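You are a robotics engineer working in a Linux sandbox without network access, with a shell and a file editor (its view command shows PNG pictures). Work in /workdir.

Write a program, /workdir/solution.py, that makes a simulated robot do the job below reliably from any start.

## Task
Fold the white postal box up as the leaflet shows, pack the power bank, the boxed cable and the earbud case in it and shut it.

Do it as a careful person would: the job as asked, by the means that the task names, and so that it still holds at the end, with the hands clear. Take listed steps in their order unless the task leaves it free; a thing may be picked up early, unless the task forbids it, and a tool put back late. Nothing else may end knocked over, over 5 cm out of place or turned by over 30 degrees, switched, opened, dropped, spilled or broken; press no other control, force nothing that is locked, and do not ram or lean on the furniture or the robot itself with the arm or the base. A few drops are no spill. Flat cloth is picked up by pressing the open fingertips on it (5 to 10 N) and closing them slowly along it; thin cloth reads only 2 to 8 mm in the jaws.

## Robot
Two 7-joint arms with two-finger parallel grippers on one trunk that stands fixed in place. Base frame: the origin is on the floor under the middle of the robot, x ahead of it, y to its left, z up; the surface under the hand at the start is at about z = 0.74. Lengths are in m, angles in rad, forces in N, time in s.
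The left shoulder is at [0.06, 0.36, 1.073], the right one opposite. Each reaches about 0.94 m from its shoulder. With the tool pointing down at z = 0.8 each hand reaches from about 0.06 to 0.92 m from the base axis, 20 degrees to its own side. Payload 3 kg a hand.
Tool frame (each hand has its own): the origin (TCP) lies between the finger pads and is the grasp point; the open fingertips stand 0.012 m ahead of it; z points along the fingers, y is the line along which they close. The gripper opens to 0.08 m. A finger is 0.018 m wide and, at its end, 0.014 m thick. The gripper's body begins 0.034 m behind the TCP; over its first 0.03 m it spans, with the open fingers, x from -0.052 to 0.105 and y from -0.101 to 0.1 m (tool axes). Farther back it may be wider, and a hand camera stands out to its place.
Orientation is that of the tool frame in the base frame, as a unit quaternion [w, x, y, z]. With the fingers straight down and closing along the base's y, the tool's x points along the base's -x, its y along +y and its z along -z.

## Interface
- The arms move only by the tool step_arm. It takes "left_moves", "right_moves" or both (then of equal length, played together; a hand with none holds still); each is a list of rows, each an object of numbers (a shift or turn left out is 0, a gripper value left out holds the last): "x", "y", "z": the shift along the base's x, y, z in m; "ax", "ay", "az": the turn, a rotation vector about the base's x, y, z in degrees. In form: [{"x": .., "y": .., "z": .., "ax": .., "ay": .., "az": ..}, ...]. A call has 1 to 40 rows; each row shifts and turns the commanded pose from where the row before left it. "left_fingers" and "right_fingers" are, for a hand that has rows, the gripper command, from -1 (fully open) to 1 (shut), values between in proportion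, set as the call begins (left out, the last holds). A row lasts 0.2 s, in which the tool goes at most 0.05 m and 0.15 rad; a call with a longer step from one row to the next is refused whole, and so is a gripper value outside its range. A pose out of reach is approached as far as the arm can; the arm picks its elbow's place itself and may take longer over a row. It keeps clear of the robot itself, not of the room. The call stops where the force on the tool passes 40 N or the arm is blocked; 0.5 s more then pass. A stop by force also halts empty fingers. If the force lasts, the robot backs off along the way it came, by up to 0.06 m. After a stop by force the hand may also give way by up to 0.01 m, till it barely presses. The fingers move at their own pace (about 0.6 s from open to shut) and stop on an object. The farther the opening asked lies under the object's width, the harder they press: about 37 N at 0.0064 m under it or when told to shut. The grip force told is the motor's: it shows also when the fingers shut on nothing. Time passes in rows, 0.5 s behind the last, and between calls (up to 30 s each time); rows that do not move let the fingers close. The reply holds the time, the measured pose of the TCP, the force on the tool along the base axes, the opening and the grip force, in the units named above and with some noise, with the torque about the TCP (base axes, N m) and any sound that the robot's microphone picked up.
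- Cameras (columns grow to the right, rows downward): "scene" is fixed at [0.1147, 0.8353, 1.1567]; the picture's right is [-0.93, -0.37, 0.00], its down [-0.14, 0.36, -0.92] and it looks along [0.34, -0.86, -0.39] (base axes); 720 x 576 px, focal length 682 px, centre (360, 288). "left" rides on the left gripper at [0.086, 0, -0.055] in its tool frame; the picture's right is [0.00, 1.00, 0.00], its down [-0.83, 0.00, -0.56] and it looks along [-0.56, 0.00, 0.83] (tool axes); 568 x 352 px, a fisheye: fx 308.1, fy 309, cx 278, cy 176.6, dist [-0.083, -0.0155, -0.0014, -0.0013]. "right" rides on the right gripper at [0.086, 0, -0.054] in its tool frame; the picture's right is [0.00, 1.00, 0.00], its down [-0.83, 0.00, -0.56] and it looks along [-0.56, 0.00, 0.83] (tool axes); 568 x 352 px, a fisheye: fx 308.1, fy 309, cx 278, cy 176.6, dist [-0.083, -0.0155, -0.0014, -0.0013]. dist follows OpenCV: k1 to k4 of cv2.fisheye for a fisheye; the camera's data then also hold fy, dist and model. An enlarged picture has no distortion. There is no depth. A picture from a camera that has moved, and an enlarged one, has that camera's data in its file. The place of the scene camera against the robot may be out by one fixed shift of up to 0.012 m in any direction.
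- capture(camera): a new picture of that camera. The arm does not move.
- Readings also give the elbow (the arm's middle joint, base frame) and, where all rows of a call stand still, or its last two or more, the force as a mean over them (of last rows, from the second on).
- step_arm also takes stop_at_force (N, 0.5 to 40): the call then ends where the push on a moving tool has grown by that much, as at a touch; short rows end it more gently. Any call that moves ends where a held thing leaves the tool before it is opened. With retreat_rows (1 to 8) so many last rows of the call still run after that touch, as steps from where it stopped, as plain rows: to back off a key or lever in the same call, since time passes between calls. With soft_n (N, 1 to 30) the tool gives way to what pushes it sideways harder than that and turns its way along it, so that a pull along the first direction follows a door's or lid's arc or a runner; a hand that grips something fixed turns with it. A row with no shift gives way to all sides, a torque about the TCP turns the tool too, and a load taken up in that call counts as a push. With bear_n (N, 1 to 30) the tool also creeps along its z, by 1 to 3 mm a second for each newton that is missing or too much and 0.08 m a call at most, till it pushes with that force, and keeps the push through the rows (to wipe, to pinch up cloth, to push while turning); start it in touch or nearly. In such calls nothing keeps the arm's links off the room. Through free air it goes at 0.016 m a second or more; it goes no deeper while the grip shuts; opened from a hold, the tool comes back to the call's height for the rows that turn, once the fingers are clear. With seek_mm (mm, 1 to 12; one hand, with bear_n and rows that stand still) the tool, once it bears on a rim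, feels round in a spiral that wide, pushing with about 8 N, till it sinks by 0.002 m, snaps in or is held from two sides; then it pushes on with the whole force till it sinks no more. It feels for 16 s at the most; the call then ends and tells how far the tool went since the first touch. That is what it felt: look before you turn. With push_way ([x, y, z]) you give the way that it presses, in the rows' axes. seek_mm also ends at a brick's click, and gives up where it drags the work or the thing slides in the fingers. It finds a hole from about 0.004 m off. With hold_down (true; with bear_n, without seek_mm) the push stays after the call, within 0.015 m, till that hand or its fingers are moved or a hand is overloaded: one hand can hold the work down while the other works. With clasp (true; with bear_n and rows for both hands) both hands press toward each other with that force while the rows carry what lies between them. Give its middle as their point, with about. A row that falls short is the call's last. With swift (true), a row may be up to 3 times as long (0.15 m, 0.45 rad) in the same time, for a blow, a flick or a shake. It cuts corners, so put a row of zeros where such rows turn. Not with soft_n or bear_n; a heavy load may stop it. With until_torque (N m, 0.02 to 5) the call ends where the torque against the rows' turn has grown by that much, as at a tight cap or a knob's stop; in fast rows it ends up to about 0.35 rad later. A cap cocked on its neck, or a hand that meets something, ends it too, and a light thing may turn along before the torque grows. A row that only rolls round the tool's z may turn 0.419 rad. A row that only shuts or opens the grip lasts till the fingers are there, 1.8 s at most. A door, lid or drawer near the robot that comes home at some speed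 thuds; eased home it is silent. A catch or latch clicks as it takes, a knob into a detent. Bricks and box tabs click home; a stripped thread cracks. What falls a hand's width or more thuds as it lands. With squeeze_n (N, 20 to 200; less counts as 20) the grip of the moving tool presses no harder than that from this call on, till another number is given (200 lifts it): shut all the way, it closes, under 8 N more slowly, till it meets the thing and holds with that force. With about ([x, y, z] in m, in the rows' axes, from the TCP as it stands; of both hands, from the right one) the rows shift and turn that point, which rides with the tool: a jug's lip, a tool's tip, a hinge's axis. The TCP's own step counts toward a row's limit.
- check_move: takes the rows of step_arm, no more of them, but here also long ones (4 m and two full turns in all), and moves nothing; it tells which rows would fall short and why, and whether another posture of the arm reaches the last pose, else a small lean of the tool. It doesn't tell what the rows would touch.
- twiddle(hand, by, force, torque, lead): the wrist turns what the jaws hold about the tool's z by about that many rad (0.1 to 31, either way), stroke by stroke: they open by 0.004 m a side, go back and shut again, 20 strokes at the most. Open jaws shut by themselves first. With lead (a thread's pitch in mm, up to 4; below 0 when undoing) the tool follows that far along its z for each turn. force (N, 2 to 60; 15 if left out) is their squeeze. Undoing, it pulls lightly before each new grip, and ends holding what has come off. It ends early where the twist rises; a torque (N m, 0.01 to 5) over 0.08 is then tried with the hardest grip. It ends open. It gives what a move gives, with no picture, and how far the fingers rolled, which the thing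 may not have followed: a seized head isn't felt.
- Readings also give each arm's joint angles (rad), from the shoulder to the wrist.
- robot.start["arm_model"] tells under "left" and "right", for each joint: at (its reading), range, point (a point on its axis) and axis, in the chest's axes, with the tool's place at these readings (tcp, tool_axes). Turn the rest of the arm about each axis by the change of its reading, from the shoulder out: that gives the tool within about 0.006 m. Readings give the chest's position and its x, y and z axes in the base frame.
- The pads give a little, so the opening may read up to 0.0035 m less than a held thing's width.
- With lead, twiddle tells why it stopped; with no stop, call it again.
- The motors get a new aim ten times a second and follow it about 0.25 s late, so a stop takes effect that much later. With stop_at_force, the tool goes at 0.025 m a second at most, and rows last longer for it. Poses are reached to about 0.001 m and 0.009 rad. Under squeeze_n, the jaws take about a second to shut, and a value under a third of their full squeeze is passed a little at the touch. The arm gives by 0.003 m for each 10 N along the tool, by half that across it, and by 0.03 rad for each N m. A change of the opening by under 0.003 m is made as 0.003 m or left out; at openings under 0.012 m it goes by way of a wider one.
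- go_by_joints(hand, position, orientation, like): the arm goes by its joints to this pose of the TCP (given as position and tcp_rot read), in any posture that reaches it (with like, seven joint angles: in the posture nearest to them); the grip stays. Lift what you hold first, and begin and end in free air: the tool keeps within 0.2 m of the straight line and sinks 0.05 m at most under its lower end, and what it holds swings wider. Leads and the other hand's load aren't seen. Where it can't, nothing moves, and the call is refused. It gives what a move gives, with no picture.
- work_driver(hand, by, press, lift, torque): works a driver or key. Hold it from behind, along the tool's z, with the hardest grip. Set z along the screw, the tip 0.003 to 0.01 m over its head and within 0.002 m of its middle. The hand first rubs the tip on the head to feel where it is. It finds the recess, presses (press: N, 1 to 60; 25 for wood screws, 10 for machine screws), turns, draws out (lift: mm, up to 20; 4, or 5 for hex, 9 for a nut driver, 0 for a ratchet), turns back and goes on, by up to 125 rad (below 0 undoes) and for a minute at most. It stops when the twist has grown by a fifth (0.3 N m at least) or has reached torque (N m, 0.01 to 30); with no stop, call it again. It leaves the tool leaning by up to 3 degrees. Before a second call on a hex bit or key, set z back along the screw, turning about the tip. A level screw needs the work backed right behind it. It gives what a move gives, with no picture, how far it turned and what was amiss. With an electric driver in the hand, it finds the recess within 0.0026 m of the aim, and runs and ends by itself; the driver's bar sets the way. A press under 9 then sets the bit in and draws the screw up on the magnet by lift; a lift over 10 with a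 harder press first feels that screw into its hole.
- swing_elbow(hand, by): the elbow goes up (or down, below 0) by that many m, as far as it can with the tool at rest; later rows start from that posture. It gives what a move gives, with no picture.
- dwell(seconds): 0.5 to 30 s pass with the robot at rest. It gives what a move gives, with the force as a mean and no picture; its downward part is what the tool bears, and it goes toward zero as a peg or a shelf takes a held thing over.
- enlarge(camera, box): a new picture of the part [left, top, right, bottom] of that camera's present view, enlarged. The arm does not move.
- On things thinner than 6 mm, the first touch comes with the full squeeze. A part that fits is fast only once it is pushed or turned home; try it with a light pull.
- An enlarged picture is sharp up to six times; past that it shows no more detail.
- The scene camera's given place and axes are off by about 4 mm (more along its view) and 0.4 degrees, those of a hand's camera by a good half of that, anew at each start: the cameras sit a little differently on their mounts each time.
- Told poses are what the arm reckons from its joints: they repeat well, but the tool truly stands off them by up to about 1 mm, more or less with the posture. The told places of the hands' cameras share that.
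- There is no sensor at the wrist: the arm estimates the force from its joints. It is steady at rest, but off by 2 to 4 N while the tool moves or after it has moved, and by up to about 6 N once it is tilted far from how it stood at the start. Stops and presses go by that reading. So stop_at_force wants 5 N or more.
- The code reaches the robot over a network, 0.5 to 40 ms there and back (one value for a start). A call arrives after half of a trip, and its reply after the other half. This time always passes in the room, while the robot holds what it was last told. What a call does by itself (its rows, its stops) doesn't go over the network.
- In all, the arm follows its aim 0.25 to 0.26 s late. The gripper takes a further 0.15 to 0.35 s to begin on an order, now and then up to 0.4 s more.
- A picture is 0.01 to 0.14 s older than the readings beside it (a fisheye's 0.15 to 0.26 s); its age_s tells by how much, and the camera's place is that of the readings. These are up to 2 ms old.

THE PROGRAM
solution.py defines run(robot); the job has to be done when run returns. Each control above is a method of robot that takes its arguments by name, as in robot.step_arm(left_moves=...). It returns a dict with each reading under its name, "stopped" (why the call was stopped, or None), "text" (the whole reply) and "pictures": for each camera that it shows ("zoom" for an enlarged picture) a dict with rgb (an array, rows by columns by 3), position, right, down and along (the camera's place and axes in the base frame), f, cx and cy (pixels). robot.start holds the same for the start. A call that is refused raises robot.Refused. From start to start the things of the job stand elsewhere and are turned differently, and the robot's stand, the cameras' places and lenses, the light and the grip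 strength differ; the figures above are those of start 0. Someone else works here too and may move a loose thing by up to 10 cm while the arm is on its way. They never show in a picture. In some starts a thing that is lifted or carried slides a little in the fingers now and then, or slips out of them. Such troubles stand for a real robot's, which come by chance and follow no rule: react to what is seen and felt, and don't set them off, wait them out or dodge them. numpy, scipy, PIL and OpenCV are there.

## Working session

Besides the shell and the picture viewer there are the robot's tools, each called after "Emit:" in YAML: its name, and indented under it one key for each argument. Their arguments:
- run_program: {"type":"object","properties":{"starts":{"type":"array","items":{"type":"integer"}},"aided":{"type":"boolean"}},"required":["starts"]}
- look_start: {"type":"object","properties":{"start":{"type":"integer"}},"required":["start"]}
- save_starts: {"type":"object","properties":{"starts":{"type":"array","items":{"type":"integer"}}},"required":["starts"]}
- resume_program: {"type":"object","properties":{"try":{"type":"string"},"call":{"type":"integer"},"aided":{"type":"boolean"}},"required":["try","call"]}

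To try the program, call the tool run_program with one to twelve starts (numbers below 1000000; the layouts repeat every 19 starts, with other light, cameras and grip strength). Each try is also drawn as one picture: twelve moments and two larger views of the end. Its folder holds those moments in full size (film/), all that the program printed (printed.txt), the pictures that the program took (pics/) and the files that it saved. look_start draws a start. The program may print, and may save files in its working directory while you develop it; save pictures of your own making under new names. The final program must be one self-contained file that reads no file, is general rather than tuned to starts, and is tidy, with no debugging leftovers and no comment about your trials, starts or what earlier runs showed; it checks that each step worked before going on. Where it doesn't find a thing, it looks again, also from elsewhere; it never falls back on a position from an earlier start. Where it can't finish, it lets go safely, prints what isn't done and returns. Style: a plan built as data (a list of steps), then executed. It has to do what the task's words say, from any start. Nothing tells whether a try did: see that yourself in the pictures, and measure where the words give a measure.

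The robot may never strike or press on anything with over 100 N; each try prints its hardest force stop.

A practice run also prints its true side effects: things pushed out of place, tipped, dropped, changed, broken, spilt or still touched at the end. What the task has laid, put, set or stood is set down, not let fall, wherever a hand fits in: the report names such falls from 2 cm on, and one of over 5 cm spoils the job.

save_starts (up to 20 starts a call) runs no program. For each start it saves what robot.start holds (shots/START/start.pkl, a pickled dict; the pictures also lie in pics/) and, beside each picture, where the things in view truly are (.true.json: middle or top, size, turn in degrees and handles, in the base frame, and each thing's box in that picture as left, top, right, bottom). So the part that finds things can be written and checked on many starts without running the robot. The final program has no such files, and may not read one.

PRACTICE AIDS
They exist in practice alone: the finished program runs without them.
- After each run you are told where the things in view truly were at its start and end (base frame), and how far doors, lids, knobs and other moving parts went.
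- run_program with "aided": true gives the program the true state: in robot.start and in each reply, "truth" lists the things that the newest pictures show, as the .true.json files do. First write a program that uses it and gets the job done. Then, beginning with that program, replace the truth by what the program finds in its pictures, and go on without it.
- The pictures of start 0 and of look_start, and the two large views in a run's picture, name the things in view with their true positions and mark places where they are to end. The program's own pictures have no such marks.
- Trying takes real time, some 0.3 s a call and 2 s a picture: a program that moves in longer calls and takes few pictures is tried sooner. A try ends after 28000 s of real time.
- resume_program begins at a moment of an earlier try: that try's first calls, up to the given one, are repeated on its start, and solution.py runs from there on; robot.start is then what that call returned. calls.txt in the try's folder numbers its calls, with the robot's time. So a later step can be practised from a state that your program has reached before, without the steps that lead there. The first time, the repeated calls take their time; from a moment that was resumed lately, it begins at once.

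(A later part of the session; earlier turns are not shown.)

```bash
cd /workdir; sed -n 1,480p dev/fold.py
```

```text
# ---------------------------------------------------------------- the job

FINGER = 14                     # a fingertip's thickness
SAFE = 80                       # the fingertips travel at this height
FRONT = (45, 6.9, 43.5)         # front wall, wall top and inner wall
LOCKED = {"front wall": 89.5, "wall top": 82, "inner wall": 97,
          **{word + name: 90 for word in SIDES.values() for name in ("side", "front ear")}}
ANY_ANGLE = (0, 124)
BERTHS = {                      # where each item's middle is to lie, and how far behind that it is gripped
    "earbud case": (0, -27, 0), "power bank": (-49, 3, 18), "boxed cable": (49, 3, 18),
}
ROOM = Frame(0, 0, 0)
OWN_SIDE = dict(zip(HANDS, (1, -1)))
OTHER = dict(zip(HANDS, HANDS[::-1]))


def chain(lengths, angles):
    """The end of a row of panels folded by `angles`: how far out, how high, and its slope."""
    slopes = np.cumsum(angles)
    return np.dot(lengths, cos(slopes)), np.dot(lengths, sin(slopes)), slopes[-1]


def patch(polygons, margin=0):
    """The cells of GRID within `margin` mm of these polygons."""
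    free = np.ones(GRID.shape[:2], np.uint8)
    for polygon in polygons:
        cv2.fillPoly(free, [cells(polygon)], 0)
    return cv2.distanceTransform(free, cv2.DIST_L2, 5) * CELL * 1000 <= margin


def rectangle(frame, left, right, front, back):
    return frame.world([(left, front, 0), (right, front, 0), (right, back, 0), (left, back, 0)])


def footprint(state, margin):
    return patch([rim for rim, _ in folded(state).values()], margin)


def require(condition, complaint):
    if not condition:
        raise Failed(complaint)


class Flap:
    """A flap's place, and how the outer finger's pad meets its edge."""

    def __init__(self, box, hinge, out, yaw, aside, width=80):
        self.box, self.hinge, self.out = box, np.array(hinge), np.array(out)
        self.yaw, self.aside, self.width = yaw, aside, width
        self.outward = box.axes @ [*out, 0]

    def pose(self, along, up, tilt=1.5):
        """The tool's pose with the pad's corner that far out from the hinge and that high."""
        camera = -np.array([cos(self.yaw), sin(self.yaw)])
        part = self.width / 2 * self.out + 8.5 * np.sign(self.aside) * camera
        return self.box.pose((*(self.hinge + along * self.out), up), self.yaw, self.aside * camera + tilt * self.out, part)

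    def corner(self, pose):
        """How far out and how high the pad's corner is with the tool at `pose`."""
        place, rot = self.pose(0, 0)
        point = self.box.local(pose[0] + pose[1] @ rot.T @ (self.box.world((*self.hinge, 0)) - place))
        return (point[:2] - self.hinge) @ self.out, point[2]


class Job:
    def __init__(self, robot):
        self.robot, self.arms = robot, Arms(robot)
        self.state = dict.fromkeys([*PLACE, *PANELS, *MOUNTS["left"], *MOUNTS["right"]], 0.0)
        self.unsure = {}            # panels moved since the last look, and the angles that they may stand at
        self.items = {}             # where each item was last seen
        self.holds = {}             # where each hand holds the box down
        self.load = None            # the hand that carries an item, the item, and where it was taken
        self.table = self.within = self.target = None
        self.attempt = 0

    @property
    def box(self):
        return placed(self.state)

    # ------------------------------------------------------------ getting about

    def go(self, hand, poses, **options):
        self.holds.pop(hand, None)
        self.arms.move({hand: poses}, **options)

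    def insist(self, hand, pose, **options):
        """Goes on to the pose although the card, slipping between the fingers, ends the move early."""
        for _ in range(20):
            with suppress(Slipped):
                return self.go(hand, [pose], **options)
        raise Failed("the hand doesn't get on")

    def raised(self, pose, height):
        return np.array([*pose[0][:2], max(pose[0][2], TABLE_Z + (height + TIP) / 1000)]), pose[1]

    def rise(self, hand, height=SAFE, **options):
        pose = self.raised(self.arms.aim[hand], height)
        if pose[0][2] > self.arms.aim[hand][0][2] + 0.002:
            self.insist(hand, pose, **options)

    def in_lane(self, pose, y):
        """The same pose at travelling height in the lane at y, off the other hand."""
        x, _, z = self.box.local(pose[0])
        return self.raised((self.box.world((x, y, z)), pose[1]), SAFE)

    def leave(self, hand, lane):
        self.rise(hand)
        self.go(hand, [self.in_lane(self.arms.aim[hand], lane)])

    def park(self, hand, y, yaw):
        """Takes the hand aside and gives its arm a fresh posture there, with the elbow out."""
        pose = placed({**self.target, "x": max(self.target["x"], 0.46)}).pose((0, y, max(170, self.height("floor") + 45)), yaw)
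        self.rise(hand)
        self.go(hand, [(pose[0], self.arms.aim[hand][1])], jaws={hand: 80})
        self.arms.by_joints(hand, pose, ELBOW_OUT, -abs(yaw))

    def freshen(self):
        for hand in HANDS:
            self.rise(hand, pace=15)
        self.park(self.box.lid_hand, 330, -90)
        self.park(self.box.front_hand, -125, 90)

    def press(self, hand, spot, yaw, lean, force, width=80):
        """Brings the fingertips down on the flat card, till they press straight down with that force."""
        def at(height):
            return self.box.pose((*spot, height), yaw, lean)

        self.rise(hand)
        self.go(hand, [at(SAFE)], jaws={hand: width})
        self.go(hand, [at(14)], pace=25)
        free = self.arms.force(hand) * [1, 1, 0]
        self.go(hand, [at(2 * HALF - 0.2 * force)], pace=4, rest=1)
        for _ in range(3):
            lack = [0, 0, force] - (self.arms.force(hand) - free)
            if np.abs(lack).max() < 3:
                break
            place, rot = self.arms.aim[hand]
            self.go(hand, [(place - lack * [0.0003, 0.0003, 0.00025], rot)], pace=3, rest=1)

    def hold(self, hand, spot, yaw, lean, force, width=80):
        """One hand holds the box down there, and the other looks where the box lies then."""
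        if self.holds.get(hand) != (spot, yaw, lean):
            self.stand_back(OTHER[hand])
            self.press(hand, spot, yaw, lean, force, width)
            self.look(OTHER[hand])
            off = self.arms.pose(hand)[0] - self.box.pose((*spot, 0), yaw, lean)[0]
            require(np.linalg.norm(off[:2]) < 0.008, "the box has moved")
            self.holds[hand] = spot, yaw, lean

    def let_go(self):
        """Sets down what is carried, and takes the hands off the box."""
        if self.load:
            hand, name, home = self.load
            if self.in_jaws(hand, name):
                with suppress(Failed):
                    self.put(hand, name, home, 56)
            self.load = None
        for hand in HANDS:
            self.arms.aim[hand] = self.arms.pose(hand)
            if self.arms.opening(hand) > 3:
                self.insist(hand, self.arms.aim[hand], jaws={hand: min(self.arms.opening(hand) + 7, 80)}, squeeze_n=200)
            self.rise(hand, pace=15)

    # ------------------------------------------------------------ looking

    def picture(self, hand):
        own, other, jaw = self.arms.pose(hand), self.arms.pose(OTHER[hand]), self.arms.opening(hand) / 2
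        hidden = [block(other, (-36, 36), (-104, 104), (-125, -32)), block(other, (-55, 55), (-55, 55), (-300, -50))]
        hidden += [block(own, (-11, 11), (max(jaw - 2, 30) * side, 66 * side), (-30, 13)) for side in SIDES]
        return Picture(hand, self.robot.capture(camera=hand)["pictures"][hand], self.state, hidden)

    def stand_back(self, hand):
        """Takes the hand to where it sees the box from its own end and is out of the other's way."""
        if hand == self.box.front_hand:
            view = self.box.pose((0, -125, 170), 90)
        elif self.state["lid flap"] < 45 or self.state["back wall"] > 20:
            view = self.box.pose((0, 330, 170), -90)
        else:
            view = self.box.pose((0, 220, 190), -90, (0, -15))
        place, rot = self.arms.aim[hand]
        if np.linalg.norm(place - view[0]) > 0.01 or np.abs(rot - view[1]).max() > 0.05:
            self.go(hand, [self.raised((place, rot), SAFE), (view[0], rot), view], jaws={hand: 80}, rest=1)

    def believe(self, guess, pictures):
        """Measures where the box lies and how the panels stand that were moved, if the pictures bear that out."""
        state = measured(guess, pictures, self.unsure)
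        on_edge, on_card, on_table = sum(picture.agreement(state) for picture in pictures) / len(pictures)
        require(on_edge > 50 and on_table < 0.08 * on_card, "the box doesn't lie as expected")
        self.state, self.unsure = state, {}

    def views(self, *hands):
        for hand in hands:
            self.stand_back(hand)
        return list(map(self.picture, hands))

    def look(self, *hands):
        self.believe(self.state, self.views(*hands))

    def find_box_again(self, pictures):
        self.believe(find_box(self.state, pictures, self.state["yaw"] + steps(-45, 45, 3)), pictures)

    def height(self, name):
        """How high the panel and what hangs on it reach over the flat card."""
        faces = folded(self.state)
        top = max(faces[panel][0][:, 2].max() for panel in hanging_on(name) if "ear" not in panel.split())
        return 1000 * (top - TABLE_Z) - HALF

    def overview(self):
        """Pictures of the whole table from high above; each attempt takes them from elsewhere."""
        pictures, y = [], 200 + 50 * (self.attempt % 3)
        self.holds.clear()
        self.arms.move({hand: [self.raised(self.arms.aim[hand], 350)] for hand in HANDS}, jaws=dict.fromkeys(HANDS, 80))
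        for x, lean in ((470, 0), (410, 22)):
            self.arms.move({hand: [ROOM.pose((x, y * side, 390), 0, (lean, 0))] for hand, side in OWN_SIDE.items()}, rest=1)
            pictures += map(self.picture, HANDS)
        return pictures

    def find_items(self, pictures):
        """Notes where the pictures show the items, and returns the names of those that they don't."""
        lost = []
        for name in ITEMS:
            places = [place for picture in pictures for place in [find_item(self.state, picture, name, self.within)] if place]
            if places:
                self.items[name] = min(places, key=lambda place: place.doubt)
            else:
                lost.append(name)
        return lost

    def survey(self):
        """Finds the blank, the table's free top and the items, and learns from the blank how the cameras sit."""
        pictures = self.overview()
        for hand, side in OWN_SIDE.items():
            self.arms.by_joints(hand, ROOM.pose((450, 200 * side, 230), -90 * side), ELBOW_OUT, -90)
        self.arms.wait(0.5)
        close_ups = list(map(self.picture, HANDS))
        state = fitted(find_box(self.state, pictures, range(-178, 180, 3)), pictures, PLACE)
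        mounts = {key: 2.5 if i < 3 else 0.3 for hand in HANDS for i, key in enumerate(MOUNTS[hand])}
        self.believe(fitted(state, pictures + close_ups, {**PLACE, **mounts}, (6, 3, 2)), pictures + close_ups)

        bare = np.any([picture.from_above(self.state, "table", 0) for picture in pictures], 0) | footprint(self.state, 10)
        top = cv2.morphologyEx(np.uint8(binary_fill_holes(bare)), cv2.MORPH_OPEN, np.ones((100, 100)))
        require(top.any(), "the table isn't found")
        self.table = top > 0
        self.within = cv2.fillConvexPoly(np.zeros_like(top), cv2.convexHull(cv2.findNonZero(top)), 1) > 0
        lost = self.find_items(pictures + close_ups)
        require(not lost, "not found: " + ", ".join(lost))

    def take_stock(self):
        """After a mishap: lets go, finds the box and the items anew, and puts the box back where it is worked."""
        self.let_go()
        if not self.target:
            return
        self.freshen()
        pictures = self.overview()
        self.find_items(pictures)
        self.find_box_again(pictures)
        self.freshen()
        self.look(*HANDS)
        if self.state["back wall"] < 20 and self.astray() > 30:
            self.clear_the_way()
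            self.drag()

    # ------------------------------------------------------------ making room

    def outline_of(self, name):
        (length, width), item = ITEMS[name], self.items[name]
        return rectangle(Frame(*item.middle, item.angle), -length / 2, length / 2, -width / 2, width / 2)

    def on_the_way(self, share):
        """The state with the box dragged that share of the way to its target."""
        spin = (self.target["yaw"] - self.state["yaw"] + 180) % 360 - 180
        return {**self.state, "yaw": self.state["yaw"] + share * spin,
                **{key: self.state[key] + share * (self.target[key] - self.state[key]) for key in "xy"}}

    def astray(self):
        """How far the box's ends lie off their target; along the box it matters half as much."""
        ends = np.array([(0, -175, 0), (0, 300, 0)])
        return np.abs((placed(self.target).local(self.box.world(ends)) - ends) * (1, 0.5, 0)).max()

    def make_room(self):
        """Picks a place for the blank with room for the hands all round, and clears it."""
        def cost(target):
            cramped = patch([rectangle(placed(target), -168, 202, -195, 320)]) & ~self.table
            return abs(target["x"] - 0.5) + CELL * cramped.sum() / 20

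        mirror = self.box.mirror
        self.target = min(({"x": x, "y": -0.06 * mirror, "yaw": 90 - 90 * mirror} for x in np.arange(0.35, 0.72, 0.005)), key=cost)
        self.clear_the_way()

    def clear_the_way(self):
        """Sets aside the items that lie where the box is dragged and worked."""
        target = placed(self.target)
        needed = patch([rectangle(target, -195, 195, -250, 375), rectangle(target, -90, 90, -315, 0)])
        for share in steps(0, 1, 0.2):
            needed |= footprint(self.on_the_way(share), 20)
        for name in sorted(ITEMS, key=lambda name: -abs(self.items[name].middle[1])):
            if (patch([self.outline_of(name)]) & needed).any() and not self.in_box(name):
                taken = needed | ~self.table | patch([self.outline_of(other) for other in ITEMS if other != name], 15)
                room = cv2.distanceTransform(np.uint8(~taken), cv2.DIST_L2, 5) * CELL * 1000
                spots = GRID[(room > ITEMS[name][0] / 2 + 20) & (GRID[..., 0] > 0.38) & (GRID[..., 0] < 0.74)]
                require(len(spots), "there is no room for the %s" % name)
                spot = spots[np.linalg.norm(spots - self.items[name].middle, axis=1).argmin()]
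                hand = self.approach(name)
                self.pick(hand, name)
                self.put(hand, name, ROOM.pose((*1000 * spot, 0), 0), 30)
                self.withdraw(hand)

    def drag(self):
        """Drags the box to its target with fingertips pressed on it. Once walls stand in the way one hand has to do."""
        grips = {self.box.lid_hand: ((0, 205), -90, (0, 18))}
        if self.height("floor") < 30:
            grips[self.box.front_hand] = (0, -50), 90, (0, -18)
        ways = {}
        for hand, (spot, yaw, lean) in grips.items():
            self.press(hand, spot, yaw, lean, 14, 60)
            way = [placed(self.on_the_way(share)).pose((*spot, 0), yaw, lean) for share in steps(0, 1, min(8 / self.astray(), 0.5))]
            ways[hand] = [(place + self.arms.aim[hand][0] - way[0][0], rot) for place, rot in way]
        self.arms.move(ways)
        self.arms.move({hand: [self.raised(self.arms.aim[hand], SAFE)] for hand in grips}, pace=20)
        self.state = self.on_the_way(1)
        self.freshen()
        self.find_box_again(self.views(*HANDS))

    def square_up(self):
        self.freshen()
        self.look(self.box.front_hand)
        for _ in range(4):
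            if self.astray() > 7:
                self.drag()
        require(self.astray() < 12, "the blank doesn't follow the fingers")

    # ------------------------------------------------------------ handling the items

    def withdraw(self, hand):
        """Takes the hand up and to its own side, clear of the leaflet."""
        self.rise(hand, 170)
        place, rot = self.arms.aim[hand]
        self.go(hand, [(np.array([self.target["x"], 0.33 * OWN_SIDE[hand], place[2]]), rot)])

    def in_jaws(self, hand, name):
        return abs(self.arms.opening(hand) - ITEMS[name][1]) < 5

    def look_at(self, hand, name):
        seen = find_item(self.state, self.picture(hand), name, self.within)
        require(seen, "the %s isn't where it was expected" % name)
        self.items[name] = seen

    def approach(self, name, offset=0):
        """Brings a hand over the item, `offset` mm from its middle toward what is to be its back end."""
        hand = HANDS[int(self.items[name].middle[1] < 0)]
        side, blocked = OWN_SIDE[hand], self.within & ~self.table
        toward_camera = offset if hand == self.box.lid_hand else -offset

        def over(height, yaw):
            item = self.items[name]
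            yaw += (item.angle - yaw + 90) % 180 - 90
            return ROOM.pose((*(1000 * item.middle - toward_camera * np.array([cos(yaw), sin(yaw)])), height), yaw)

        def awkward(yaw):
            place, rot = over(0, yaw)
            return abs(yaw * side + 60) + (patch([[place, place + 0.1 * rot[:, 0]]], 30) & blocked).sum()

        self.withdraw(OTHER[hand])
        self.withdraw(hand)
        yaw = min((y for y in self.items[name].angle + np.array([-360, -180, 0, 180]) if -180 < y * side < 60), key=awkward)
        (x, _, _), (place, rot) = self.arms.aim[hand][0], over(170, yaw)
        self.arms.by_joints(hand, (self.arms.aim[hand][0], rot), ELBOW_UP, yaw * side)
        self.go(hand, [(np.array([x, *place[1:]]), rot), over(150, yaw)], jaws={hand: 80}, squeeze_n=200, rest=3)
        self.look_at(hand, name)
        for _ in range(4):
            before = self.items[name].middle
            self.go(hand, [over(60, yaw)], rest=3)
            self.look_at(hand, name)
            if np.linalg.norm(self.items[name].middle - before) < 0.008:
                break
        self.go(hand, [over(60, yaw)], jaws={hand: ITEMS[name][1] + 22})
        return hand

    def pick(self, hand, name):
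        """Takes the item under the hand across its width."""
        place, rot = self.arms.aim[hand]
        self.go(hand, [(place - [0, 0, 0.054], rot)], pace=5, stop_at_force=12)
        self.arms.grip(hand, 0, squeeze_n=20)
        self.arms.wait(0.5)
        require(self.in_jaws(hand, name), "the %s isn't in the jaws" % name)
        self.load = hand, name, (place - [0, 0, 0.06], rot)

    def put(self, hand, name, pose, clearance, offset=None):
        """Carries the item, `clearance` mm over the table, and sets it down with the fingertips over `pose`.
        `offset` tells where along it the item has to be held for that."""
        def over(height):
            return pose[0] + [0, 0, (6 + height) / 1000], pose[1]

        length, width = ITEMS[name]
        place, rot = self.raised(self.arms.aim[hand], 6 + clearance)
        back = np.array([min(place[0], pose[0][0] + 0.06), *place[1:]])
        self.go(hand, [(place, rot), (back, rot), over(clearance)], pace=20, spin=7, rest=2)
        require(self.in_jaws(hand, name), "the %s has slipped out" % name)
        if offset is not None:
            expected = length / 2 - (offset if hand == self.box.lid_hand else -offset)
            reach = sticking_out(self.state, self.picture(hand), name, self.arms.pose(hand))
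            require(abs(reach - expected) < 9, "the %s has slid by %.0f mm in the jaws" % (name, reach - expected))
        try:
            self.go(hand, [over(-2)], pace=5, stop_at_force=7)
        except Failed:
            require(self.arms.pose(hand)[0][2] < over(12)[0][2], "the %s doesn't reach the bottom" % name)
        self.load = None
        self.arms.grip(hand, width + 7, squeeze_n=200)
        self.rise(hand, pace=20)
        self.go(hand, [self.raised(self.arms.aim[hand], 130)], jaws={hand: 80}, rest=2)
        self.look_at(hand, name)

    def in_box(self, name):
        return (np.abs(self.box.local((*self.items[name].middle, 0))[:2]) < (100, 75)).all()

    def packed(self, name):
        (x, y, _), item = BERTHS[name], self.items[name]
        off = self.box.local((*item.middle, 0))[:2] - (x, y)
        return abs(off[0]) < 9 and abs(off[1]) < 12 and abs(sin(item.angle - self.state["yaw"])) > cos(12)

    def pack(self, name):
        x, y, offset = BERTHS[name]
        self.look(self.box.front_hand)
        hand = self.approach(name, offset)
        if not self.packed(name):
            self.pick(hand, name)
            self.put(hand, name, self.box.pose((x, y + offset, 2 * HALF), 90 if hand == self.box.front_hand else -90), 56, offset)
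        self.withdraw(hand)
        require(self.packed(name), "the %s isn't in its place" % name)

    # ------------------------------------------------------------ working a flap

    def meet_edge(self, hand, flap, length, push):
        """Feels for the table beside the flap's edge and slides the pad's corner lightly along it against that edge.
        Returns how far inside the edge the hand is then aimed, and the force that it felt in free air."""
        self.go(hand, [flap.pose(length + 5, 8)], pace=20)
        free = self.arms.force(hand)
        self.go(hand, [flap.pose(length + 4, -2)], pace=3)
        table = np.clip(flap.corner(self.arms.pose(hand))[1], -0.5, 1.5)
        inset, level = 1.5, table - 1
        self.go(hand, [flap.pose(length + 4, level)])
        for round_ in range(12):
            self.go(hand, [flap.pose(length - inset, level)], pace=2)
            felt, hover = self.arms.force(hand) - free, flap.corner(self.arms.pose(hand))[1] - table
            lack = push - felt @ flap.outward
            if felt[2] > 8 + round_:
                level += 0.12 * felt[2]
            elif hover > 0.4 and lack > push / 2 and round_ < 4:
                level -= hover + 0.2
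            elif lack > 2 and inset < 16:
                inset += min(0.4 * lack, 3.5)
            else:
                break
        return inset, free

    def lift_flap(self, hand, flap, edges, push):
        """Pushes the pad against the flap's edge and takes it along `edges` by friction, pushing harder as the crease
        stiffens. A stroke that slips off leaves the edge a little higher, which gives the next one a better hold."""
        length = edges[0][0]
        self.go(hand, [flap.pose(length + 6, SAFE)], jaws={hand: flap.width})
        for stroke in range(4):
            inset, free = self.meet_edge(hand, flap, length, push + 2 * stroke)
            give, path = 0.45 * push, []
            for along, up, slope in edges[1:]:
                deep, lead = give + min(slope / 3, 5), min(slope / 4, 4)
                path.append(flap.pose(along - deep * cos(slope) - lead * sin(slope) + give - inset,
                                      up - deep * sin(slope) + lead * cos(slope) - 0.5))
            self.go(hand, path, pace=6)
            held = np.linalg.norm(self.arms.force(hand) - free) > 5.5
            self.go(hand, [flap.pose(length + 6, 0.7 * up)], pace=10)
            if held:
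                break

    def push_flap(self, hand, flap, length, last, dwell):
        """Pushes a flap that stands a little open on to `last` degrees and lets it come back."""
        def behind(a):
            if a <= 90:
                return flap.pose((length - 3) * cos(a) + HALF * sin(a), max(2.0, HALF + length * sin(a) - 8 - 6 * cos(a)))
```

```bash
cd /workdir; sed -n 480,790p dev/fold.py
```

```text
                return flap.pose((length - 3) * cos(a) + HALF * sin(a), max(2.0, HALF + length * sin(a) - 8 - 6 * cos(a)))
            return flap.pose((length - 8) * cos(a) + HALF * sin(a), HALF + (length - 8) * sin(a) - HALF * cos(a))

        self.go(hand, [flap.pose(length + 8, SAFE)], jaws={hand: flap.width})
        self.go(hand, [flap.pose(length + 8, 20), flap.pose(length + 6, 3)], pace=15)
        self.go(hand, [behind(a) for a in steps(18, last, 7)], pace=7)
        if dwell:
            self.arms.wait(min(dwell * (1 + self.attempt), 30))
        self.go(hand, [behind(a) for a in steps(last, last / 2 - 12, 12)[1:]], pace=15)

    def check_angle(self, hand, name, least):
        self.look(hand)
        require(self.state[name] >= least, "the %s stands at only %.0f degrees" % (name, self.state[name]))

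    def check_height(self, hand, name, least):
        self.look(hand)
        require(self.height(name) >= least, "the %s is lifted by only %.0f mm" % (name, self.height(name)))

    # ------------------------------------------------------------ the folds

    def lift_side(self, side):
        hand, name = self.box.front_hand, SIDES[side] + "side"
        if self.height(name) >= 8:
            return
        self.hold(self.box.lid_hand, (0, 28), -90, (0, 20), 30)
        flap = Flap(self.box, (101.6 * side, -32), (side, 0), 90, 22)
        self.unsure[name] = ANY_ANGLE
        self.go(hand, [self.in_lane(flap.pose(51, SAFE), -120)])
        self.lift_flap(hand, flap, [chain([45], [a]) for a in steps(0, 60, 5)], 16)
        self.leave(hand, -120)
        self.check_height(hand, name, 8)

    def fold_side(self, side):
        hand, name = self.box.front_hand, SIDES[side] + "side"
        self.lift_side(side)
        self.hold(self.box.lid_hand, (0, 45), -90, (0, 4), 28)
        flap = Flap(self.box, (101.6 * side, -52), (side, 0), 90, 20)
        self.unsure.update({name: ANY_ANGLE, **{SIDES[side] + ear: (-38, 4) for ear in ("front ear", "back ear")}})
        self.go(hand, [self.in_lane(flap.pose(53, SAFE), -110)])
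        self.push_flap(hand, flap, 45, 161, 15)
        self.leave(hand, -110)
        self.check_angle(hand, name, 82)

    def fold_ear(self, side, end):
        """end: -1 for a front ear, 1 for a back ear. The shut fingers lean away from the ear, so
        that they push it low down and don't tip the side that it hangs on."""
        hand, name = self.box.front_hand, SIDES[side] + ("front ear" if end < 0 else "back ear")

        def behind(a, gap=0, z=11):
            off = 8.7 * abs(cos(a)) + 13 * abs(sin(a)) + HALF + gap
            inward, outward = 36 * sin(a) - off * cos(a), 36 * cos(a) + off * sin(a)
            lean = side * 6 * cos(a), end * 17 * max(sin(a), 0)
            return self.box.pose((side * (101.6 - inward), end * (73.1 + outward), z), 0, lean)

        if end < 0:
            self.hold(self.box.lid_hand, (0, 105), -90, (0, 4), 20)
        else:
            self.hold(self.box.lid_hand, (0, 250), -90, (0, 20), 22)
        self.unsure[name] = -60, 124
        self.go(hand, [self.in_lane(behind(-40, 4, 150), -150), behind(-40, 4, SAFE)], jaws={hand: 0})
        self.go(hand, [behind(-40, 4)], pace=25)
        self.go(hand, [behind(a) for a in steps(-40, 154, 10)], pace=9)
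        self.arms.wait(6 * (1 + self.attempt))
        self.go(hand, [behind(a) for a in steps(154, 65, 15)[1:]], pace=15)
        self.check_angle(hand, name, 78)

    def lift_front(self):
        hand = self.box.front_hand
        if self.height("front wall") >= 10:
            return
        self.hold(self.box.lid_hand, (0, 45), -90, (0, 4), 30)
        flap = Flap(self.box, (18, -76.6), (0, -1), 0, 22, 60)
        self.unsure["inner wall"] = 0, 60
        self.lift_flap(hand, flap, [chain(FRONT, (0, a, min(a, 16))) for a in steps(0, 30, 3)], 18)
        self.check_height(hand, "front wall", 10)

    def raise_front(self):
        hand = self.box.front_hand

        def behind(angles, inset, tilt):
            along, up, slope = chain(FRONT, angles)
            steep = max(slope, 90 - tilt)
            along += HALF * sin(slope) - inset * cos(slope) - 9 * cos(steep)
            up += HALF - HALF * cos(slope) - inset * sin(slope) - 9 * sin(steep)
            return flap.pose(along, max(up, FINGER * sin(tilt)), tilt)

        self.lift_front()
        self.hold(self.box.lid_hand, (0, 45), -90, (0, 4), 30)
        flap = Flap(self.box, (0, -76.6), (0, -1), 0, 0, 45)
        self.unsure["front wall"] = ANY_ANGLE
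        self.go(hand, [flap.pose(103, SAFE, 6)], jaws={hand: 45})
        self.go(hand, [flap.pose(103, 20, 6), flap.pose(101, 1, 6)], pace=12)
        self.go(hand, [behind((0, 6, 5), 5, 6), behind((1, 11, 9), 6, 6), behind((3, 16, 14), 5, 12), behind((9, 19, 16), 3, 22),
                       behind((20, 19, 16), 1, 32), *(behind((a, 18, 15), 0, 35) for a in steps(28, 68, 8))], pace=6, spin=5)
        self.arms.wait(4 * (1 + self.attempt))
        self.go(hand, [behind((a, 10, 5), -3, 35) for a in (60, 40, 20)], pace=15)
        self.check_height(hand, "front wall", 45)

    def roll_front(self):
        """The inner finger pushes the front up and folds it over the ears while the outer one keeps it
        upright. The hand then slides down over the double wall and squeezes its tabs into their slots."""
        hand = self.box.front_hand

        def inner_tip(y, z, tilt, width):
            return self.box.pose((0, y, z), 0, (0, -tilt), (0, width / 2))

        def behind(angles, gap=0):
            along, up, slope = chain((*FRONT[:2], 24), angles)
            off = HALF + gap + FINGER * max(0, sin(slope + 35))
            return inner_tip(-76.6 - along - off * sin(slope), max(HALF + up - off * cos(slope), 34), 35, 36)

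        def slide(*stations):
            for y, z, tilt, width in stations:
                self.insist(hand, inner_tip(y, z, tilt, width), pace=3, spin=3, jaws={hand: width})

        if self.state["wall top"]:
            return
        self.hold(self.box.lid_hand, (0, 62), -90, (0, 4), 28)
        self.unsure.update({"front wall": (10, 80), "inner wall": (0, 120)})
        self.arms.sounds, start = "", behind((30, 8, 6), 14)
        self.go(hand, [self.in_lane(self.raised(start, 150), -200), self.in_lane(start, -200)], jaws={hand: 36})
        self.go(hand, [start], pace=20)
        self.go(hand, [behind((a, 18, 14)) for a in steps(36, 85, 6)], pace=7)
        slide((-46, 66, 35, 36), (-54, 58, 35, 36), (-53, 50, 32, 33), (-50.5, 38, 28, 32))
        self.leave(self.box.lid_hand, 190)
        slide((-50, 22, 8, 29), (-49.5, 11, -10, 29))
        for width in (23, 17, 0):
            outer_tip = self.box.pose((0, -81, 15), 0, (0, 10), (0, -max(width, 13) / 2))
            self.insist(hand, outer_tip, pace=3, spin=3, jaws={hand: width})
        self.insist(hand, self.box.pose((0, -73.2, 12), 0), pace=3, spin=3)
        self.insist(hand, self.box.pose((0, -73.2, 0), 0), pace=2, squeeze_n=20)
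        self.arms.grip(hand, 40, squeeze_n=200)
        require("click" in self.arms.sounds, "the tabs haven't clicked home")
        self.state, self.unsure = {**self.state, **LOCKED}, {}
        self.look(hand)

    def lift_wing(self, side):
        hand, name = self.box.lid_hand, SIDES[side] + "wing"
        if self.height(name) >= 7:
            return
        self.hold(self.box.front_hand, (0, 178), 90, (0, -20), 30, 70)
        flap = Flap(self.box, (97 * side, 226), (side, 0), -90, 22)
        self.unsure[name] = ANY_ANGLE
        self.go(hand, [self.in_lane(flap.pose(43, SAFE), 290)])
        self.lift_flap(hand, flap, [chain([37], [a]) for a in steps(0, 60, 5)], 16)
        self.leave(hand, 290)
        self.check_height(hand, name, 7)

    def fold_wing(self, side):
        hand, name = self.box.lid_hand, SIDES[side] + "wing"
        self.lift_wing(side)
        self.hold(self.box.front_hand, (0, 178), 90, (0, -20), 30, 70)
        flap = Flap(self.box, (97 * side, 228), (side, 0), -90, 22)
        self.unsure[name] = ANY_ANGLE
        self.go(hand, [self.in_lane(flap.pose(45, SAFE), 290)])
        self.push_flap(hand, flap, 37, 160, 10)
        self.leave(hand, 290)
        self.check_angle(hand, name, 86)

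    def lift_lid_flap(self):
        hand = self.box.lid_hand
        if self.height("lid flap") >= 7:
            return
        self.hold(self.box.front_hand, (-12, 170), 0, (-20, 0), 30, 70)
        flap = Flap(self.box, (20, 264.6), (0, 1), -180, 22, 60)
        self.unsure["lid flap"] = 0, 50
        self.go(hand, [self.in_lane(flap.pose(43, 150), 340)])
        self.lift_flap(hand, flap, [chain([37], [a]) for a in steps(0, 60, 5)], 18)
        self.leave(hand, 340)
        self.check_height(hand, "lid flap", 7)

    def fold_lid_flap(self):
        """The flap is left well short of upright: springing out against the wall, it will keep the lid shut."""
        hand = self.box.lid_hand
        self.lift_lid_flap()
        self.hold(self.box.front_hand, (-12, 170), 0, (-20, 0), 30, 70)
        flap = Flap(self.box, (22, 264.6), (0, 1), -180, 22, 60)
        self.unsure["lid flap"] = ANY_ANGLE
        self.go(hand, [self.in_lane(flap.pose(45, 150), 340)])
        self.push_flap(hand, flap, 37, min(138 + 8 * self.attempt, 160), 0)
        self.leave(hand, 340)
        self.stand_back(self.box.front_hand)
        self.state["lid flap"] = 65
        self.check_angle(hand, "lid flap", 57)

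    # ------------------------------------------------------------ shutting

    def shut(self):
        if self.state["back wall"] + self.state["lid"] < 170:
            self.freshen()
            self.look(self.box.front_hand)
            self.steady_front()
            self.park(self.box.lid_hand, 330, -180)
            self.unsure.update({"back wall": (0, 94), "lid": (0, 98)})
            self.swing_lid()
            self.tuck_flap()
            self.rise(self.box.lid_hand, 230, pace=10)
            self.state["lid flap"] = 86
            self.look(self.box.front_hand)
        require(self.state["back wall"] + self.state["lid"] >= 170, "the lid doesn't stay shut")
        self.freshen()

    def steady_front(self):
        """The front hand bears on the front wall's top, leaning well back to let the lid's flap pass."""
        hand = self.box.front_hand
        self.go(hand, [self.box.pose((0, -78, z), 90, (0, -41)) for z in (SAFE, 56)], jaws={hand: 80})
        self.go(hand, [self.box.pose((0, -76.5, 40), 90, (0, -41))], pace=3)
        self.look(self.box.lid_hand)

    def swing_lid(self):
        """The outer finger swings the lid over till the wings are in, then slides back behind the back wall,
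        which leaves the lid under the inner finger."""
        hand, flap = self.box.lid_hand, Flap(self.box, (0, 76.6), (0, 1), -180, 0)
        wall, lid = self.state["back wall"], self.state["lid"]

        def behind(wall, lid, inset, tilt, bite=0):
            along, up, slope = chain((45, 143), (wall, lid))
            steep = max(slope, 90 - tilt)
            return flap.pose(along - inset * cos(steep) + (HALF - bite) * sin(steep),
                             HALF + up - inset * sin(steep) - HALF * cos(steep), tilt)

        if wall < 20:
            self.go(hand, [flap.pose(218, SAFE), flap.pose(218, 12)], jaws={hand: 80})
            self.go(hand, [flap.pose(212, 2.5), flap.pose(186, 2.5)], pace=4)
            path = [behind(a, a, a / 2, 2 + a, 3) for a in steps(2, 8, 2)]
            path += [behind(a, a, 0.8 * a - 1, 1.5 * a, 3) for a in steps(10, 20, 2)]
        else:
            self.go(hand, [self.raised(behind(wall, lid, 17, 40, -25), 230)], jaws={hand: 80})
            path = [behind(wall, lid, 17, 40, -25)]
        path += [behind(a, 23, 17, 33) for a in steps(24, 90, 6) if a + 23 > wall + lid]
        path += [behind(90, a, 17, a + 2) for a in steps(32, 44, 6) if a == 44 or a + 90 > wall + lid]
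        path += [behind(90, 45, 80, 47, -2), behind(90, 45, 143, 47, -2)]
        self.go(hand, [*path, flap.pose(11, 48, 47), flap.pose(10, 39, 48), flap.pose(1.4, 39, 48)], pace=8, spin=4)

    def tuck_flap(self):
        """The sides of the front hand's fingers lead the flap's edge in over the front wall, and the lid is pressed home."""
        hand, other = self.box.front_hand, self.box.lid_hand
        brace = Flap(self.box, (0, 76.6), (0, 1), -180, 0)

        def edge(y, z):
            return self.box.pose((0, y, z), 90, (0, -22), (0, 8.5))

        self.go(hand, [self.box.pose((0, y, 56), 90, (0, -41)) for y in (-84, -125)], pace=10)
        self.go(other, [brace.pose(1.4, 35, 28)], pace=4, spin=3)
        self.go(hand, [edge(-108, 66)], pace=10)
        self.go(hand, [edge(-88, 65), edge(-76, 59), edge(-61, 56)], pace=3)
        self.arms.move({hand: [edge(-62, 56), edge(-66, 56)], other: [brace.pose(1.4, 33, 18)]}, pace=1.5, spin=2)
        self.go(hand, [edge(-90, 60), edge(-130, 90)], pace=10)
        self.go(other, [brace.pose(1.4, 31, 9)], pace=2, spin=2)
        self.arms.wait(min(10 * (1 + self.attempt), 30))


# ---------------------------------------------------------------- the plan

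PLAN = [
    ("find the things", Job.survey),
    ("make room for the blank", Job.make_room),
    ("lay the blank square", Job.square_up),
    ("lift the far side", Job.lift_side, 1),
    ("lift the near side", Job.lift_side, -1),
    ("fold the far side up", Job.fold_side, 1),
    ("fold the near side up", Job.fold_side, -1),
    ("fold the far front ear in", Job.fold_ear, 1, -1),
    ("fold the near front ear in", Job.fold_ear, -1, -1),
    ("lift the front", Job.lift_front),
    ("raise the front wall", Job.raise_front),
    ("roll the inner wall in", Job.roll_front),
    ("fold the far back ear in", Job.fold_ear, 1, 1),
    ("fold the near back ear in", Job.fold_ear, -1, 1),
    ("change hands", Job.freshen),
    ("lift the far wing", Job.lift_wing, 1),
    ("fold the far wing up", Job.fold_wing, 1),
    ("lift the near wing", Job.lift_wing, -1),
    ("fold the near wing up", Job.fold_wing, -1),
    ("turn the hands", Job.freshen),
    ("lift the lid's flap", Job.lift_lid_flap),
    ("fold the lid's flap up", Job.fold_lid_flap),
    *(("pack the " + name, Job.pack, name) for name in ITEMS),
    ("shut the lid", Job.shut),
]
TRIES = 5


def carry_out(job, move, arguments):
    """Does one step; after a mishap it takes stock and tries again. Tells whether the step worked."""
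    for job.attempt in range(TRIES):
        try:
            if job.attempt:
                job.take_stock()
            move(job, *arguments)
            return True
        except (Failed, job.robot.Refused) as trouble:
            print("  %s" % trouble)
    return False


def run(robot):
    job = Job(robot)
    for number, (title, move, *arguments) in enumerate(PLAN):
        print(title)
        if not carry_out(job, move, arguments):
            with suppress(Failed, robot.Refused):
                job.let_go()
            print("Not done: " + "; ".join(step[0] for step in PLAN[number:]))
            return
    print("The box is packed and shut.")
```

```bash
cd /workdir; cat dev/dbg.py; echo ------; cat dev/log.py; echo -----; cat mk.sh mkd.sh res.sh lg.sh; cat dev/x2.py; ls runs | tail -20
```

```text
# ---- debugging helpers
HIDE=[]
np.set_printoptions(precision=1, suppress=True, linewidth=200)
PIV={'inner wall':(0,-.1285),'wall top':(0,-.1216),'front wall':(0,-.0766),'right front ear':(.1247,-.0731),'left front ear':(-.1247,-.0731),'right lid wing':(.097,.1933),'left lid wing':(-.097,.1933),'right back ear':(.1247,.0731),'left back ear':(-.1247,.0731),'right side':(.1016,0),'left side':(-.1016,0),'lid':(0,.1216),'lid flap':(0,.2646),'back wall':(0,.0766)}
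def true_frame(th):
    A=[(0,0)];Bq=[th['white postal box']['centre'][:2]]
    for k,v in PIV.items():
        t=th.get('white postal box '+k)
        if t and t['pivot'][2]<0.7435: A.append(v);Bq.append(t['pivot'][:2])
    if len(A)<4: return Frame(*Bq[0],th['white postal box']['yaw'])
    A=np.array(A);Bq=np.array(Bq);a=A-A.mean(0);b=Bq-Bq.mean(0)
    yaw=np.degrees(np.arctan2((a[:,0]*b[:,1]-a[:,1]*b[:,0]).sum(),(a*b).sum()))
    return Frame(*(Bq.mean(0)-turn('z',yaw)[:2,:2]@A.mean(0)),yaw)
def peek(job,tag='',cams=('scene',)):
    T={}
    for c in cams:
        if c=='zoom':
            sc=job.robot.start['pictures']['scene'] if 'scene' in job.robot.start.get('pictures',{}) else job.robot.capture(camera='scene')['pictures']['scene']
            d=job.box.world([0,20,30])-sc['position']; z=d@sc['along']; u,v=sc['cx']+sc['f']*(d@sc['right'])/z, sc['cy']+sc['f']*(d@sc['down'])/z; w=sc['f']*0.2/z
            r=job.robot.enlarge(camera='scene',box=[max(0,int(u-w)),max(0,int(v-w*.8)),min(720,int(u+w)),min(576,int(v+w*.8))])
        else: r=job.robot.capture(camera=c)
        for t in r.get('truth',[]): T[t['name']]=t
    bx=T.get('white postal box')
    ab=lambda k:''.join(w[0] if i<len(k.split())-1 else w[:4] for i,w in enumerate(k.split()))
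    print('  ##',tag,'t=%.0f'%job.arms.last['clock'],bx and (job.box.local(bx['centre']),bx['yaw'],bx['tilt']),' '.join('%s=%.0f'%(ab(k[17:]),t['now']) for k,t in T.items() if 'now' in t and abs(t['now'])>1 and not any(w in k for w in HIDE)))
    return T
def tell(job,hand,tag=''):
    a=job.arms; tip=lambda p:job.box.local(p[0]+p[1][:,2]*0.012)
    print('   ',tag,hand[0],tip(a.pose(hand)),'err',tip(a.pose(hand))-tip(a.aim[hand]),'F',a.force(hand)@job.box.axes,'o=%.1f'%a.opening(hand),*[(k,v) for k,v in a.last.items() if 'sound' in k or 'hear' in k or 'micro' in k])
def resync(job,hands=HANDS,dz=0.03):
    a=job.arms; a.last=job.robot.step_arm(**{h+'_moves':[{'z':dz/3}]*3+[{}]*2 for h in hands})
    a.aim.update({h:a.pose(h) for h in hands})
def swiv(job):
    o=[]
    for h in HANDS:
        sg=1 if h=='left' else -1; sh=np.array([.06,.36*sg,1.073]); p,r=job.arms.pose(h); u=p-0.21*r[:,2]-sh; u/=np.linalg.norm(u)
        e=np.array(job.arms.last[h+'_elbow'])-sh; up=np.array([0,0,1.])-u*u[2]; up/=np.linalg.norm(up)
        o.append(round(float(np.degrees(np.arctan2(e@np.cross(up,u)*sg,e@up)))))
    return o
def pad(job,hand,flap,tag=''):
    a=job.arms; p0,r0=flap.pose(0,0); c=r0.T@(flap.box.world((*flap.hinge,0))-p0)
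    def at(p):
        q=flap.box.local(p[0]+p[1]@c); return np.array([(q[:2]-flap.hinge)@flap.out,q[2]])
    f=a.force(hand)@flap.box.axes; z=a.pose(hand)[1][:,2]@flap.box.axes
    print('   ',tag,'pad',at(a.pose(hand)),'cmd',at(a.aim[hand]),'tilt %.1f'%-np.degrees(np.arcsin(z[:2]@flap.out)),'F',np.array([f[:2]@flap.out,f[2]]),swiv(job))
------


# ---- debugging wrapper
import pickle as _pk
CFG=dict(first=0,last=99,truth=False,state=None)
_STEP=[0]; _OUT=[]; _pr=print
def print(*a,**k):
    if k: return _pr(*a,**k)
    _pr('[%d]'%_STEP[0],*[str(x).strip()[:110] for x in a]); log('   PRINT',*a)
_LOG=open('log.txt','w'); _REC=[]
def _name(k,m):
    k=k[17:]
    for w,s in (('right ',1),('left ',-1)):
        if k.startswith(w): return SIDES[s*m]+k[len(w):].replace('lid wing','wing')
    return k
def _short(k): return ''.join(w[0] for w in k.split()[:-1])+k.split()[-1][:4]
def log(*a): print(*a,file=_LOG,flush=True)
class Spy:
    def __init__(s,robot):
        s.r=robot; s.start=robot.start; s.Refused=robot.Refused; s.n=CFG.get('call',0); s.T={}; s.job=None; s.fresh={}
    def __getattr__(s,k):
        def f(**kw):
            try: r=getattr(s.r,k)(**kw); s.n+=1
            except s.Refused as e: print('REFUSED',k,e); raise
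            if k in('capture','enlarge'):
                for t in r.get('truth',[]): s.T[t['name']]=t; s.fresh[t['name']]=t
                if kw['camera']!='scene': s.pic=(s.n,kw['camera']); _REC.append(('pic',s.n,kw['camera'],r.get('truth'),{h:s.job.arms.pose(h) for h in HANDS}))
            else:
                s.fresh={}; b=s.job.box; o=[]
                for h in HANDS:
                    w,x,y,z=r[h+'_tcp_rot']; R=Rotation.from_quat([x,y,z,w]).as_matrix(); F=np.array(r[h+'_force'])@b.axes
                    if h+'_moves' in kw or kw.get('hand')==h or abs(F).max()>6:
                        o.append('%s%s %s F%s o%.0f'%('*'*(h+'_moves' in kw or kw.get('hand')==h),'L' if h==b.lid_hand else 'W',b.local(np.array(r[h+'_position'])+R[:,2]*.012),np.round(F).astype(int),1000*r[h+'_opening']))
                log('%d t%.0f'%(s.n,r['clock']),k[:4],*o,r['stopped'] or '',r.get('heard',''),'j6 %.1f %.1f'%(r['left_joint angles'][5],r['right_joint angles'][5]))
                if r.get('heard'): print('    heard',r['heard'])
            return r
        return f
def true_state(j):
    T=j.robot.fresh
    if not T: return None
    if sum('postal box ' in k for k in T)<14 or 'white postal box' not in T: j.robot.capture(camera='scene')
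    st={}
    if 'white postal box' in T:
        b=true_frame(T); st={'x':b.x,'y':b.y,'yaw':b.yaw}
    st.update({_name(k,j.box.mirror):t['now'] for k,t in T.items() if 'now' in t})
    return st
def compare(j,tag,before,moved=()):
    pic=j.robot.pic; tr=true_state(j); st=j.state
    if tr is None: _OUT.extend('%s=%.0f'%(_short(k),st[k]) for k in moved); return
    _REC.append(('look',*pic,moved,before,dict(st),tr)); _pk.dump(_REC,open('rec.pkl','wb'))
    e=np.array([*j.box.local([tr['x'],tr['y'],0])[:2]*-1,(st['yaw']-tr['yaw']+180)%360-180]) if 'x' in tr else None
    s=' '.join('%s=%.0f/%.0f'%(_short(k),st[k],tr[k]) for k in PANELS if k in tr and (k in moved or abs(st[k]-tr[k])>5))+''.join(' %s=%.0f/?'%(_short(k),st[k]) for k in moved if k not in tr)
    if tag[0]=='M' or e is None or abs(e[:2]).max()>3.5 or abs(e[2])>0.8: print(tag,pic[0],e,s)
    elif moved: _OUT.append(' '.join('%s=%.0f/%s'%(_short(k),st[k],'%.0f'%tr[k] if k in tr else '?') for k in moved if k==list(moved)[0] or 'ear' not in k.split()))
    log('   LOOK',pic,e,s,'| x %.4f y %.4f yaw %.2f'%(st['x'],st['y'],st['yaw']))
    if CFG['truth']: st.update(tr)
_bel=Job.believe
def believe(j,guess,pictures):
    before=dict(guess); moved=dict(j.unsure); ok=False
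    try: _bel(j,guess,pictures); ok=True
    finally:
        compare(j,('look' if ok else 'MISFIT')+(' x%d'%len(pictures))*(len(pictures)>1),before,moved); log('   AGREE',sum(p.agreement(j.state) for p in pictures)/len(pictures))
Job.believe=believe
_so=sticking_out
def sticking_out(*a):
    r=_so(*a); log('   STICK',r); return r
_fi=find_item
def find_item(state,picture,name,within,*a):
    r=_fi(state,picture,name,within,*a); t=_SPY.fresh.get(name)
    if r and t: log('   ITEM',name,1000*(r.middle-t['centre'][:2]),'%.0f doubt %.1f'%((r.angle-t['yaw']+90)%180-90,r.doubt))
    return r
def _save(job,n):
    _pk.dump({**{k:v for k,v in job.__dict__.items() if k not in('robot','arms')},'items':{k:tuple(v) for k,v in job.items.items()},'aim':job.arms.aim,'call':job.robot.n},open('st%d.pkl'%n,'wb'))
def run(robot):
    global _SPY
    _SPY=spy=Spy(robot); job=spy.job=Job(spy)
    if CFG['state']:
        import base64,zlib; d=_pk.loads(zlib.decompress(base64.b64decode(CFG['state'])))
        job.arms.aim=d.pop('aim'); spy.n=d.pop('call'); job.__dict__.update(d); job.items={k:Place(*v) for k,v in job.items.items()}
    for number,(title,move,*arguments) in enumerate(PLAN):
        if not CFG['first']<=number<=CFG['last']: continue
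        _STEP[0]=number; log('=====',number,title,'call',spy.n)
        _save(job,number)
        if not carry_out(job,getattr(Job,move.__name__),arguments):
            with suppress(Failed,robot.Refused): job.let_go()
            _pr(*_OUT); print('NOT DONE'); return
    _pr(*_OUT); print('END call',spy.n,'t=%.0f'%job.arms.last['clock'])
    _save(job,CFG['last']+1)
-----
#!/bin/bash
cd /workdir; cat "$@" > solution.py; python3 -m py_compile solution.py
#!/bin/bash
# usage: mkd.sh "python dict args for CFG" [extra files]
cd /workdir; c="$1"; shift; cat dev/core.py dev/eyes.py dev/fold.py dev/dbg.py dev/log.py "$@" > solution.py; echo "CFG.update($c)" >> solution.py; python3 -m py_compile solution.py
#!/bin/bash
# usage: res.sh RUN STEP "cfg" [extra]  -> builds solution.py resuming at plan step STEP of that run; prints the call
cd /workdir; d=runs/$1; [ -d $d ] || d=$(ls -d runs/$1* | tail -1); st=$2; c="$3"; shift 3; ./mkd.sh "first=$st,$c" "$@"
python3 - $d/st$st.pkl <<'P'
import sys,base64,zlib,pickle
b=open(sys.argv[1],'rb').read(); open('solution.py','a').write("CFG['state']=%r\n"%base64.b64encode(zlib.compress(b)).decode()); print(sys.argv[1],'call',pickle.loads(b)['call'])
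P
#!/bin/bash
# usage: lg.sh RUN from to : log lines of plan steps from..to
d=/workdir/runs/$1; [ -d $d ] || d=$(ls -d /workdir/runs/$1* | tail -1); awk -v a=$2 -v b=${3:-$2} '/^=====/{on=($2>=a&&$2<=b)} on' $d/log.txt | sed -e 's/  */ /g; s/\[ /[/g; s/ step / /' | cut -c1-${W:-170}

def angles(j,tag=''):
    T={t['name'][17:]:t for t in j.robot.r.capture(camera='scene')['truth']}
    g=lambda k:T[k]['now'] if k in T else np.nan
    w,l,f=g('back wall'),g('lid'),g('lid flap'); a=j.arms
    o=np.array([76.6+45*cos(w)+143*cos(w+l),1.4+45*sin(w)+143*sin(w+l)]); e=o+37*np.array([cos(w+l+f),sin(w+l+f)])
    tip=lambda h:j.box.local(a.pose(h)[0]+a.pose(h)[1][:,2]*.012)[1:]
    print('  %s w%.0f l%.0f f%.0f'%(tag,w,l,f),'hinge',o,'edge',e,'W',tip(j.box.front_hand),(a.force(j.box.front_hand)@j.box.axes)[1:].round(),'L',tip(j.box.lid_hand),(a.force(j.box.lid_hand)@j.box.axes)[1:].round(),'box',j.box.local(T['']['centre'])[:2] if '' in T else '')
_mv=Arms.move; TRACE=[]
def _move(a,*k,**kw):
    try: _mv(a,*k,**kw)
    finally:
        if TRACE: angles(_SPY.job,str(_SPY.n))
Arms.move=_move
_s=Job.swing_lid
def swing_lid(j): TRACE.append(1); _s(j)
Job.swing_lid=swing_lid
080_start7
081_start7
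082_start7
083_start7
084_start7
085_start7
086_start1
086_start14
086_start6
087_start1
087_start14
087_start6
088_start1
088_start14
088_start6
089_start1
089_start14
089_start3
089_start6
089_start9
```

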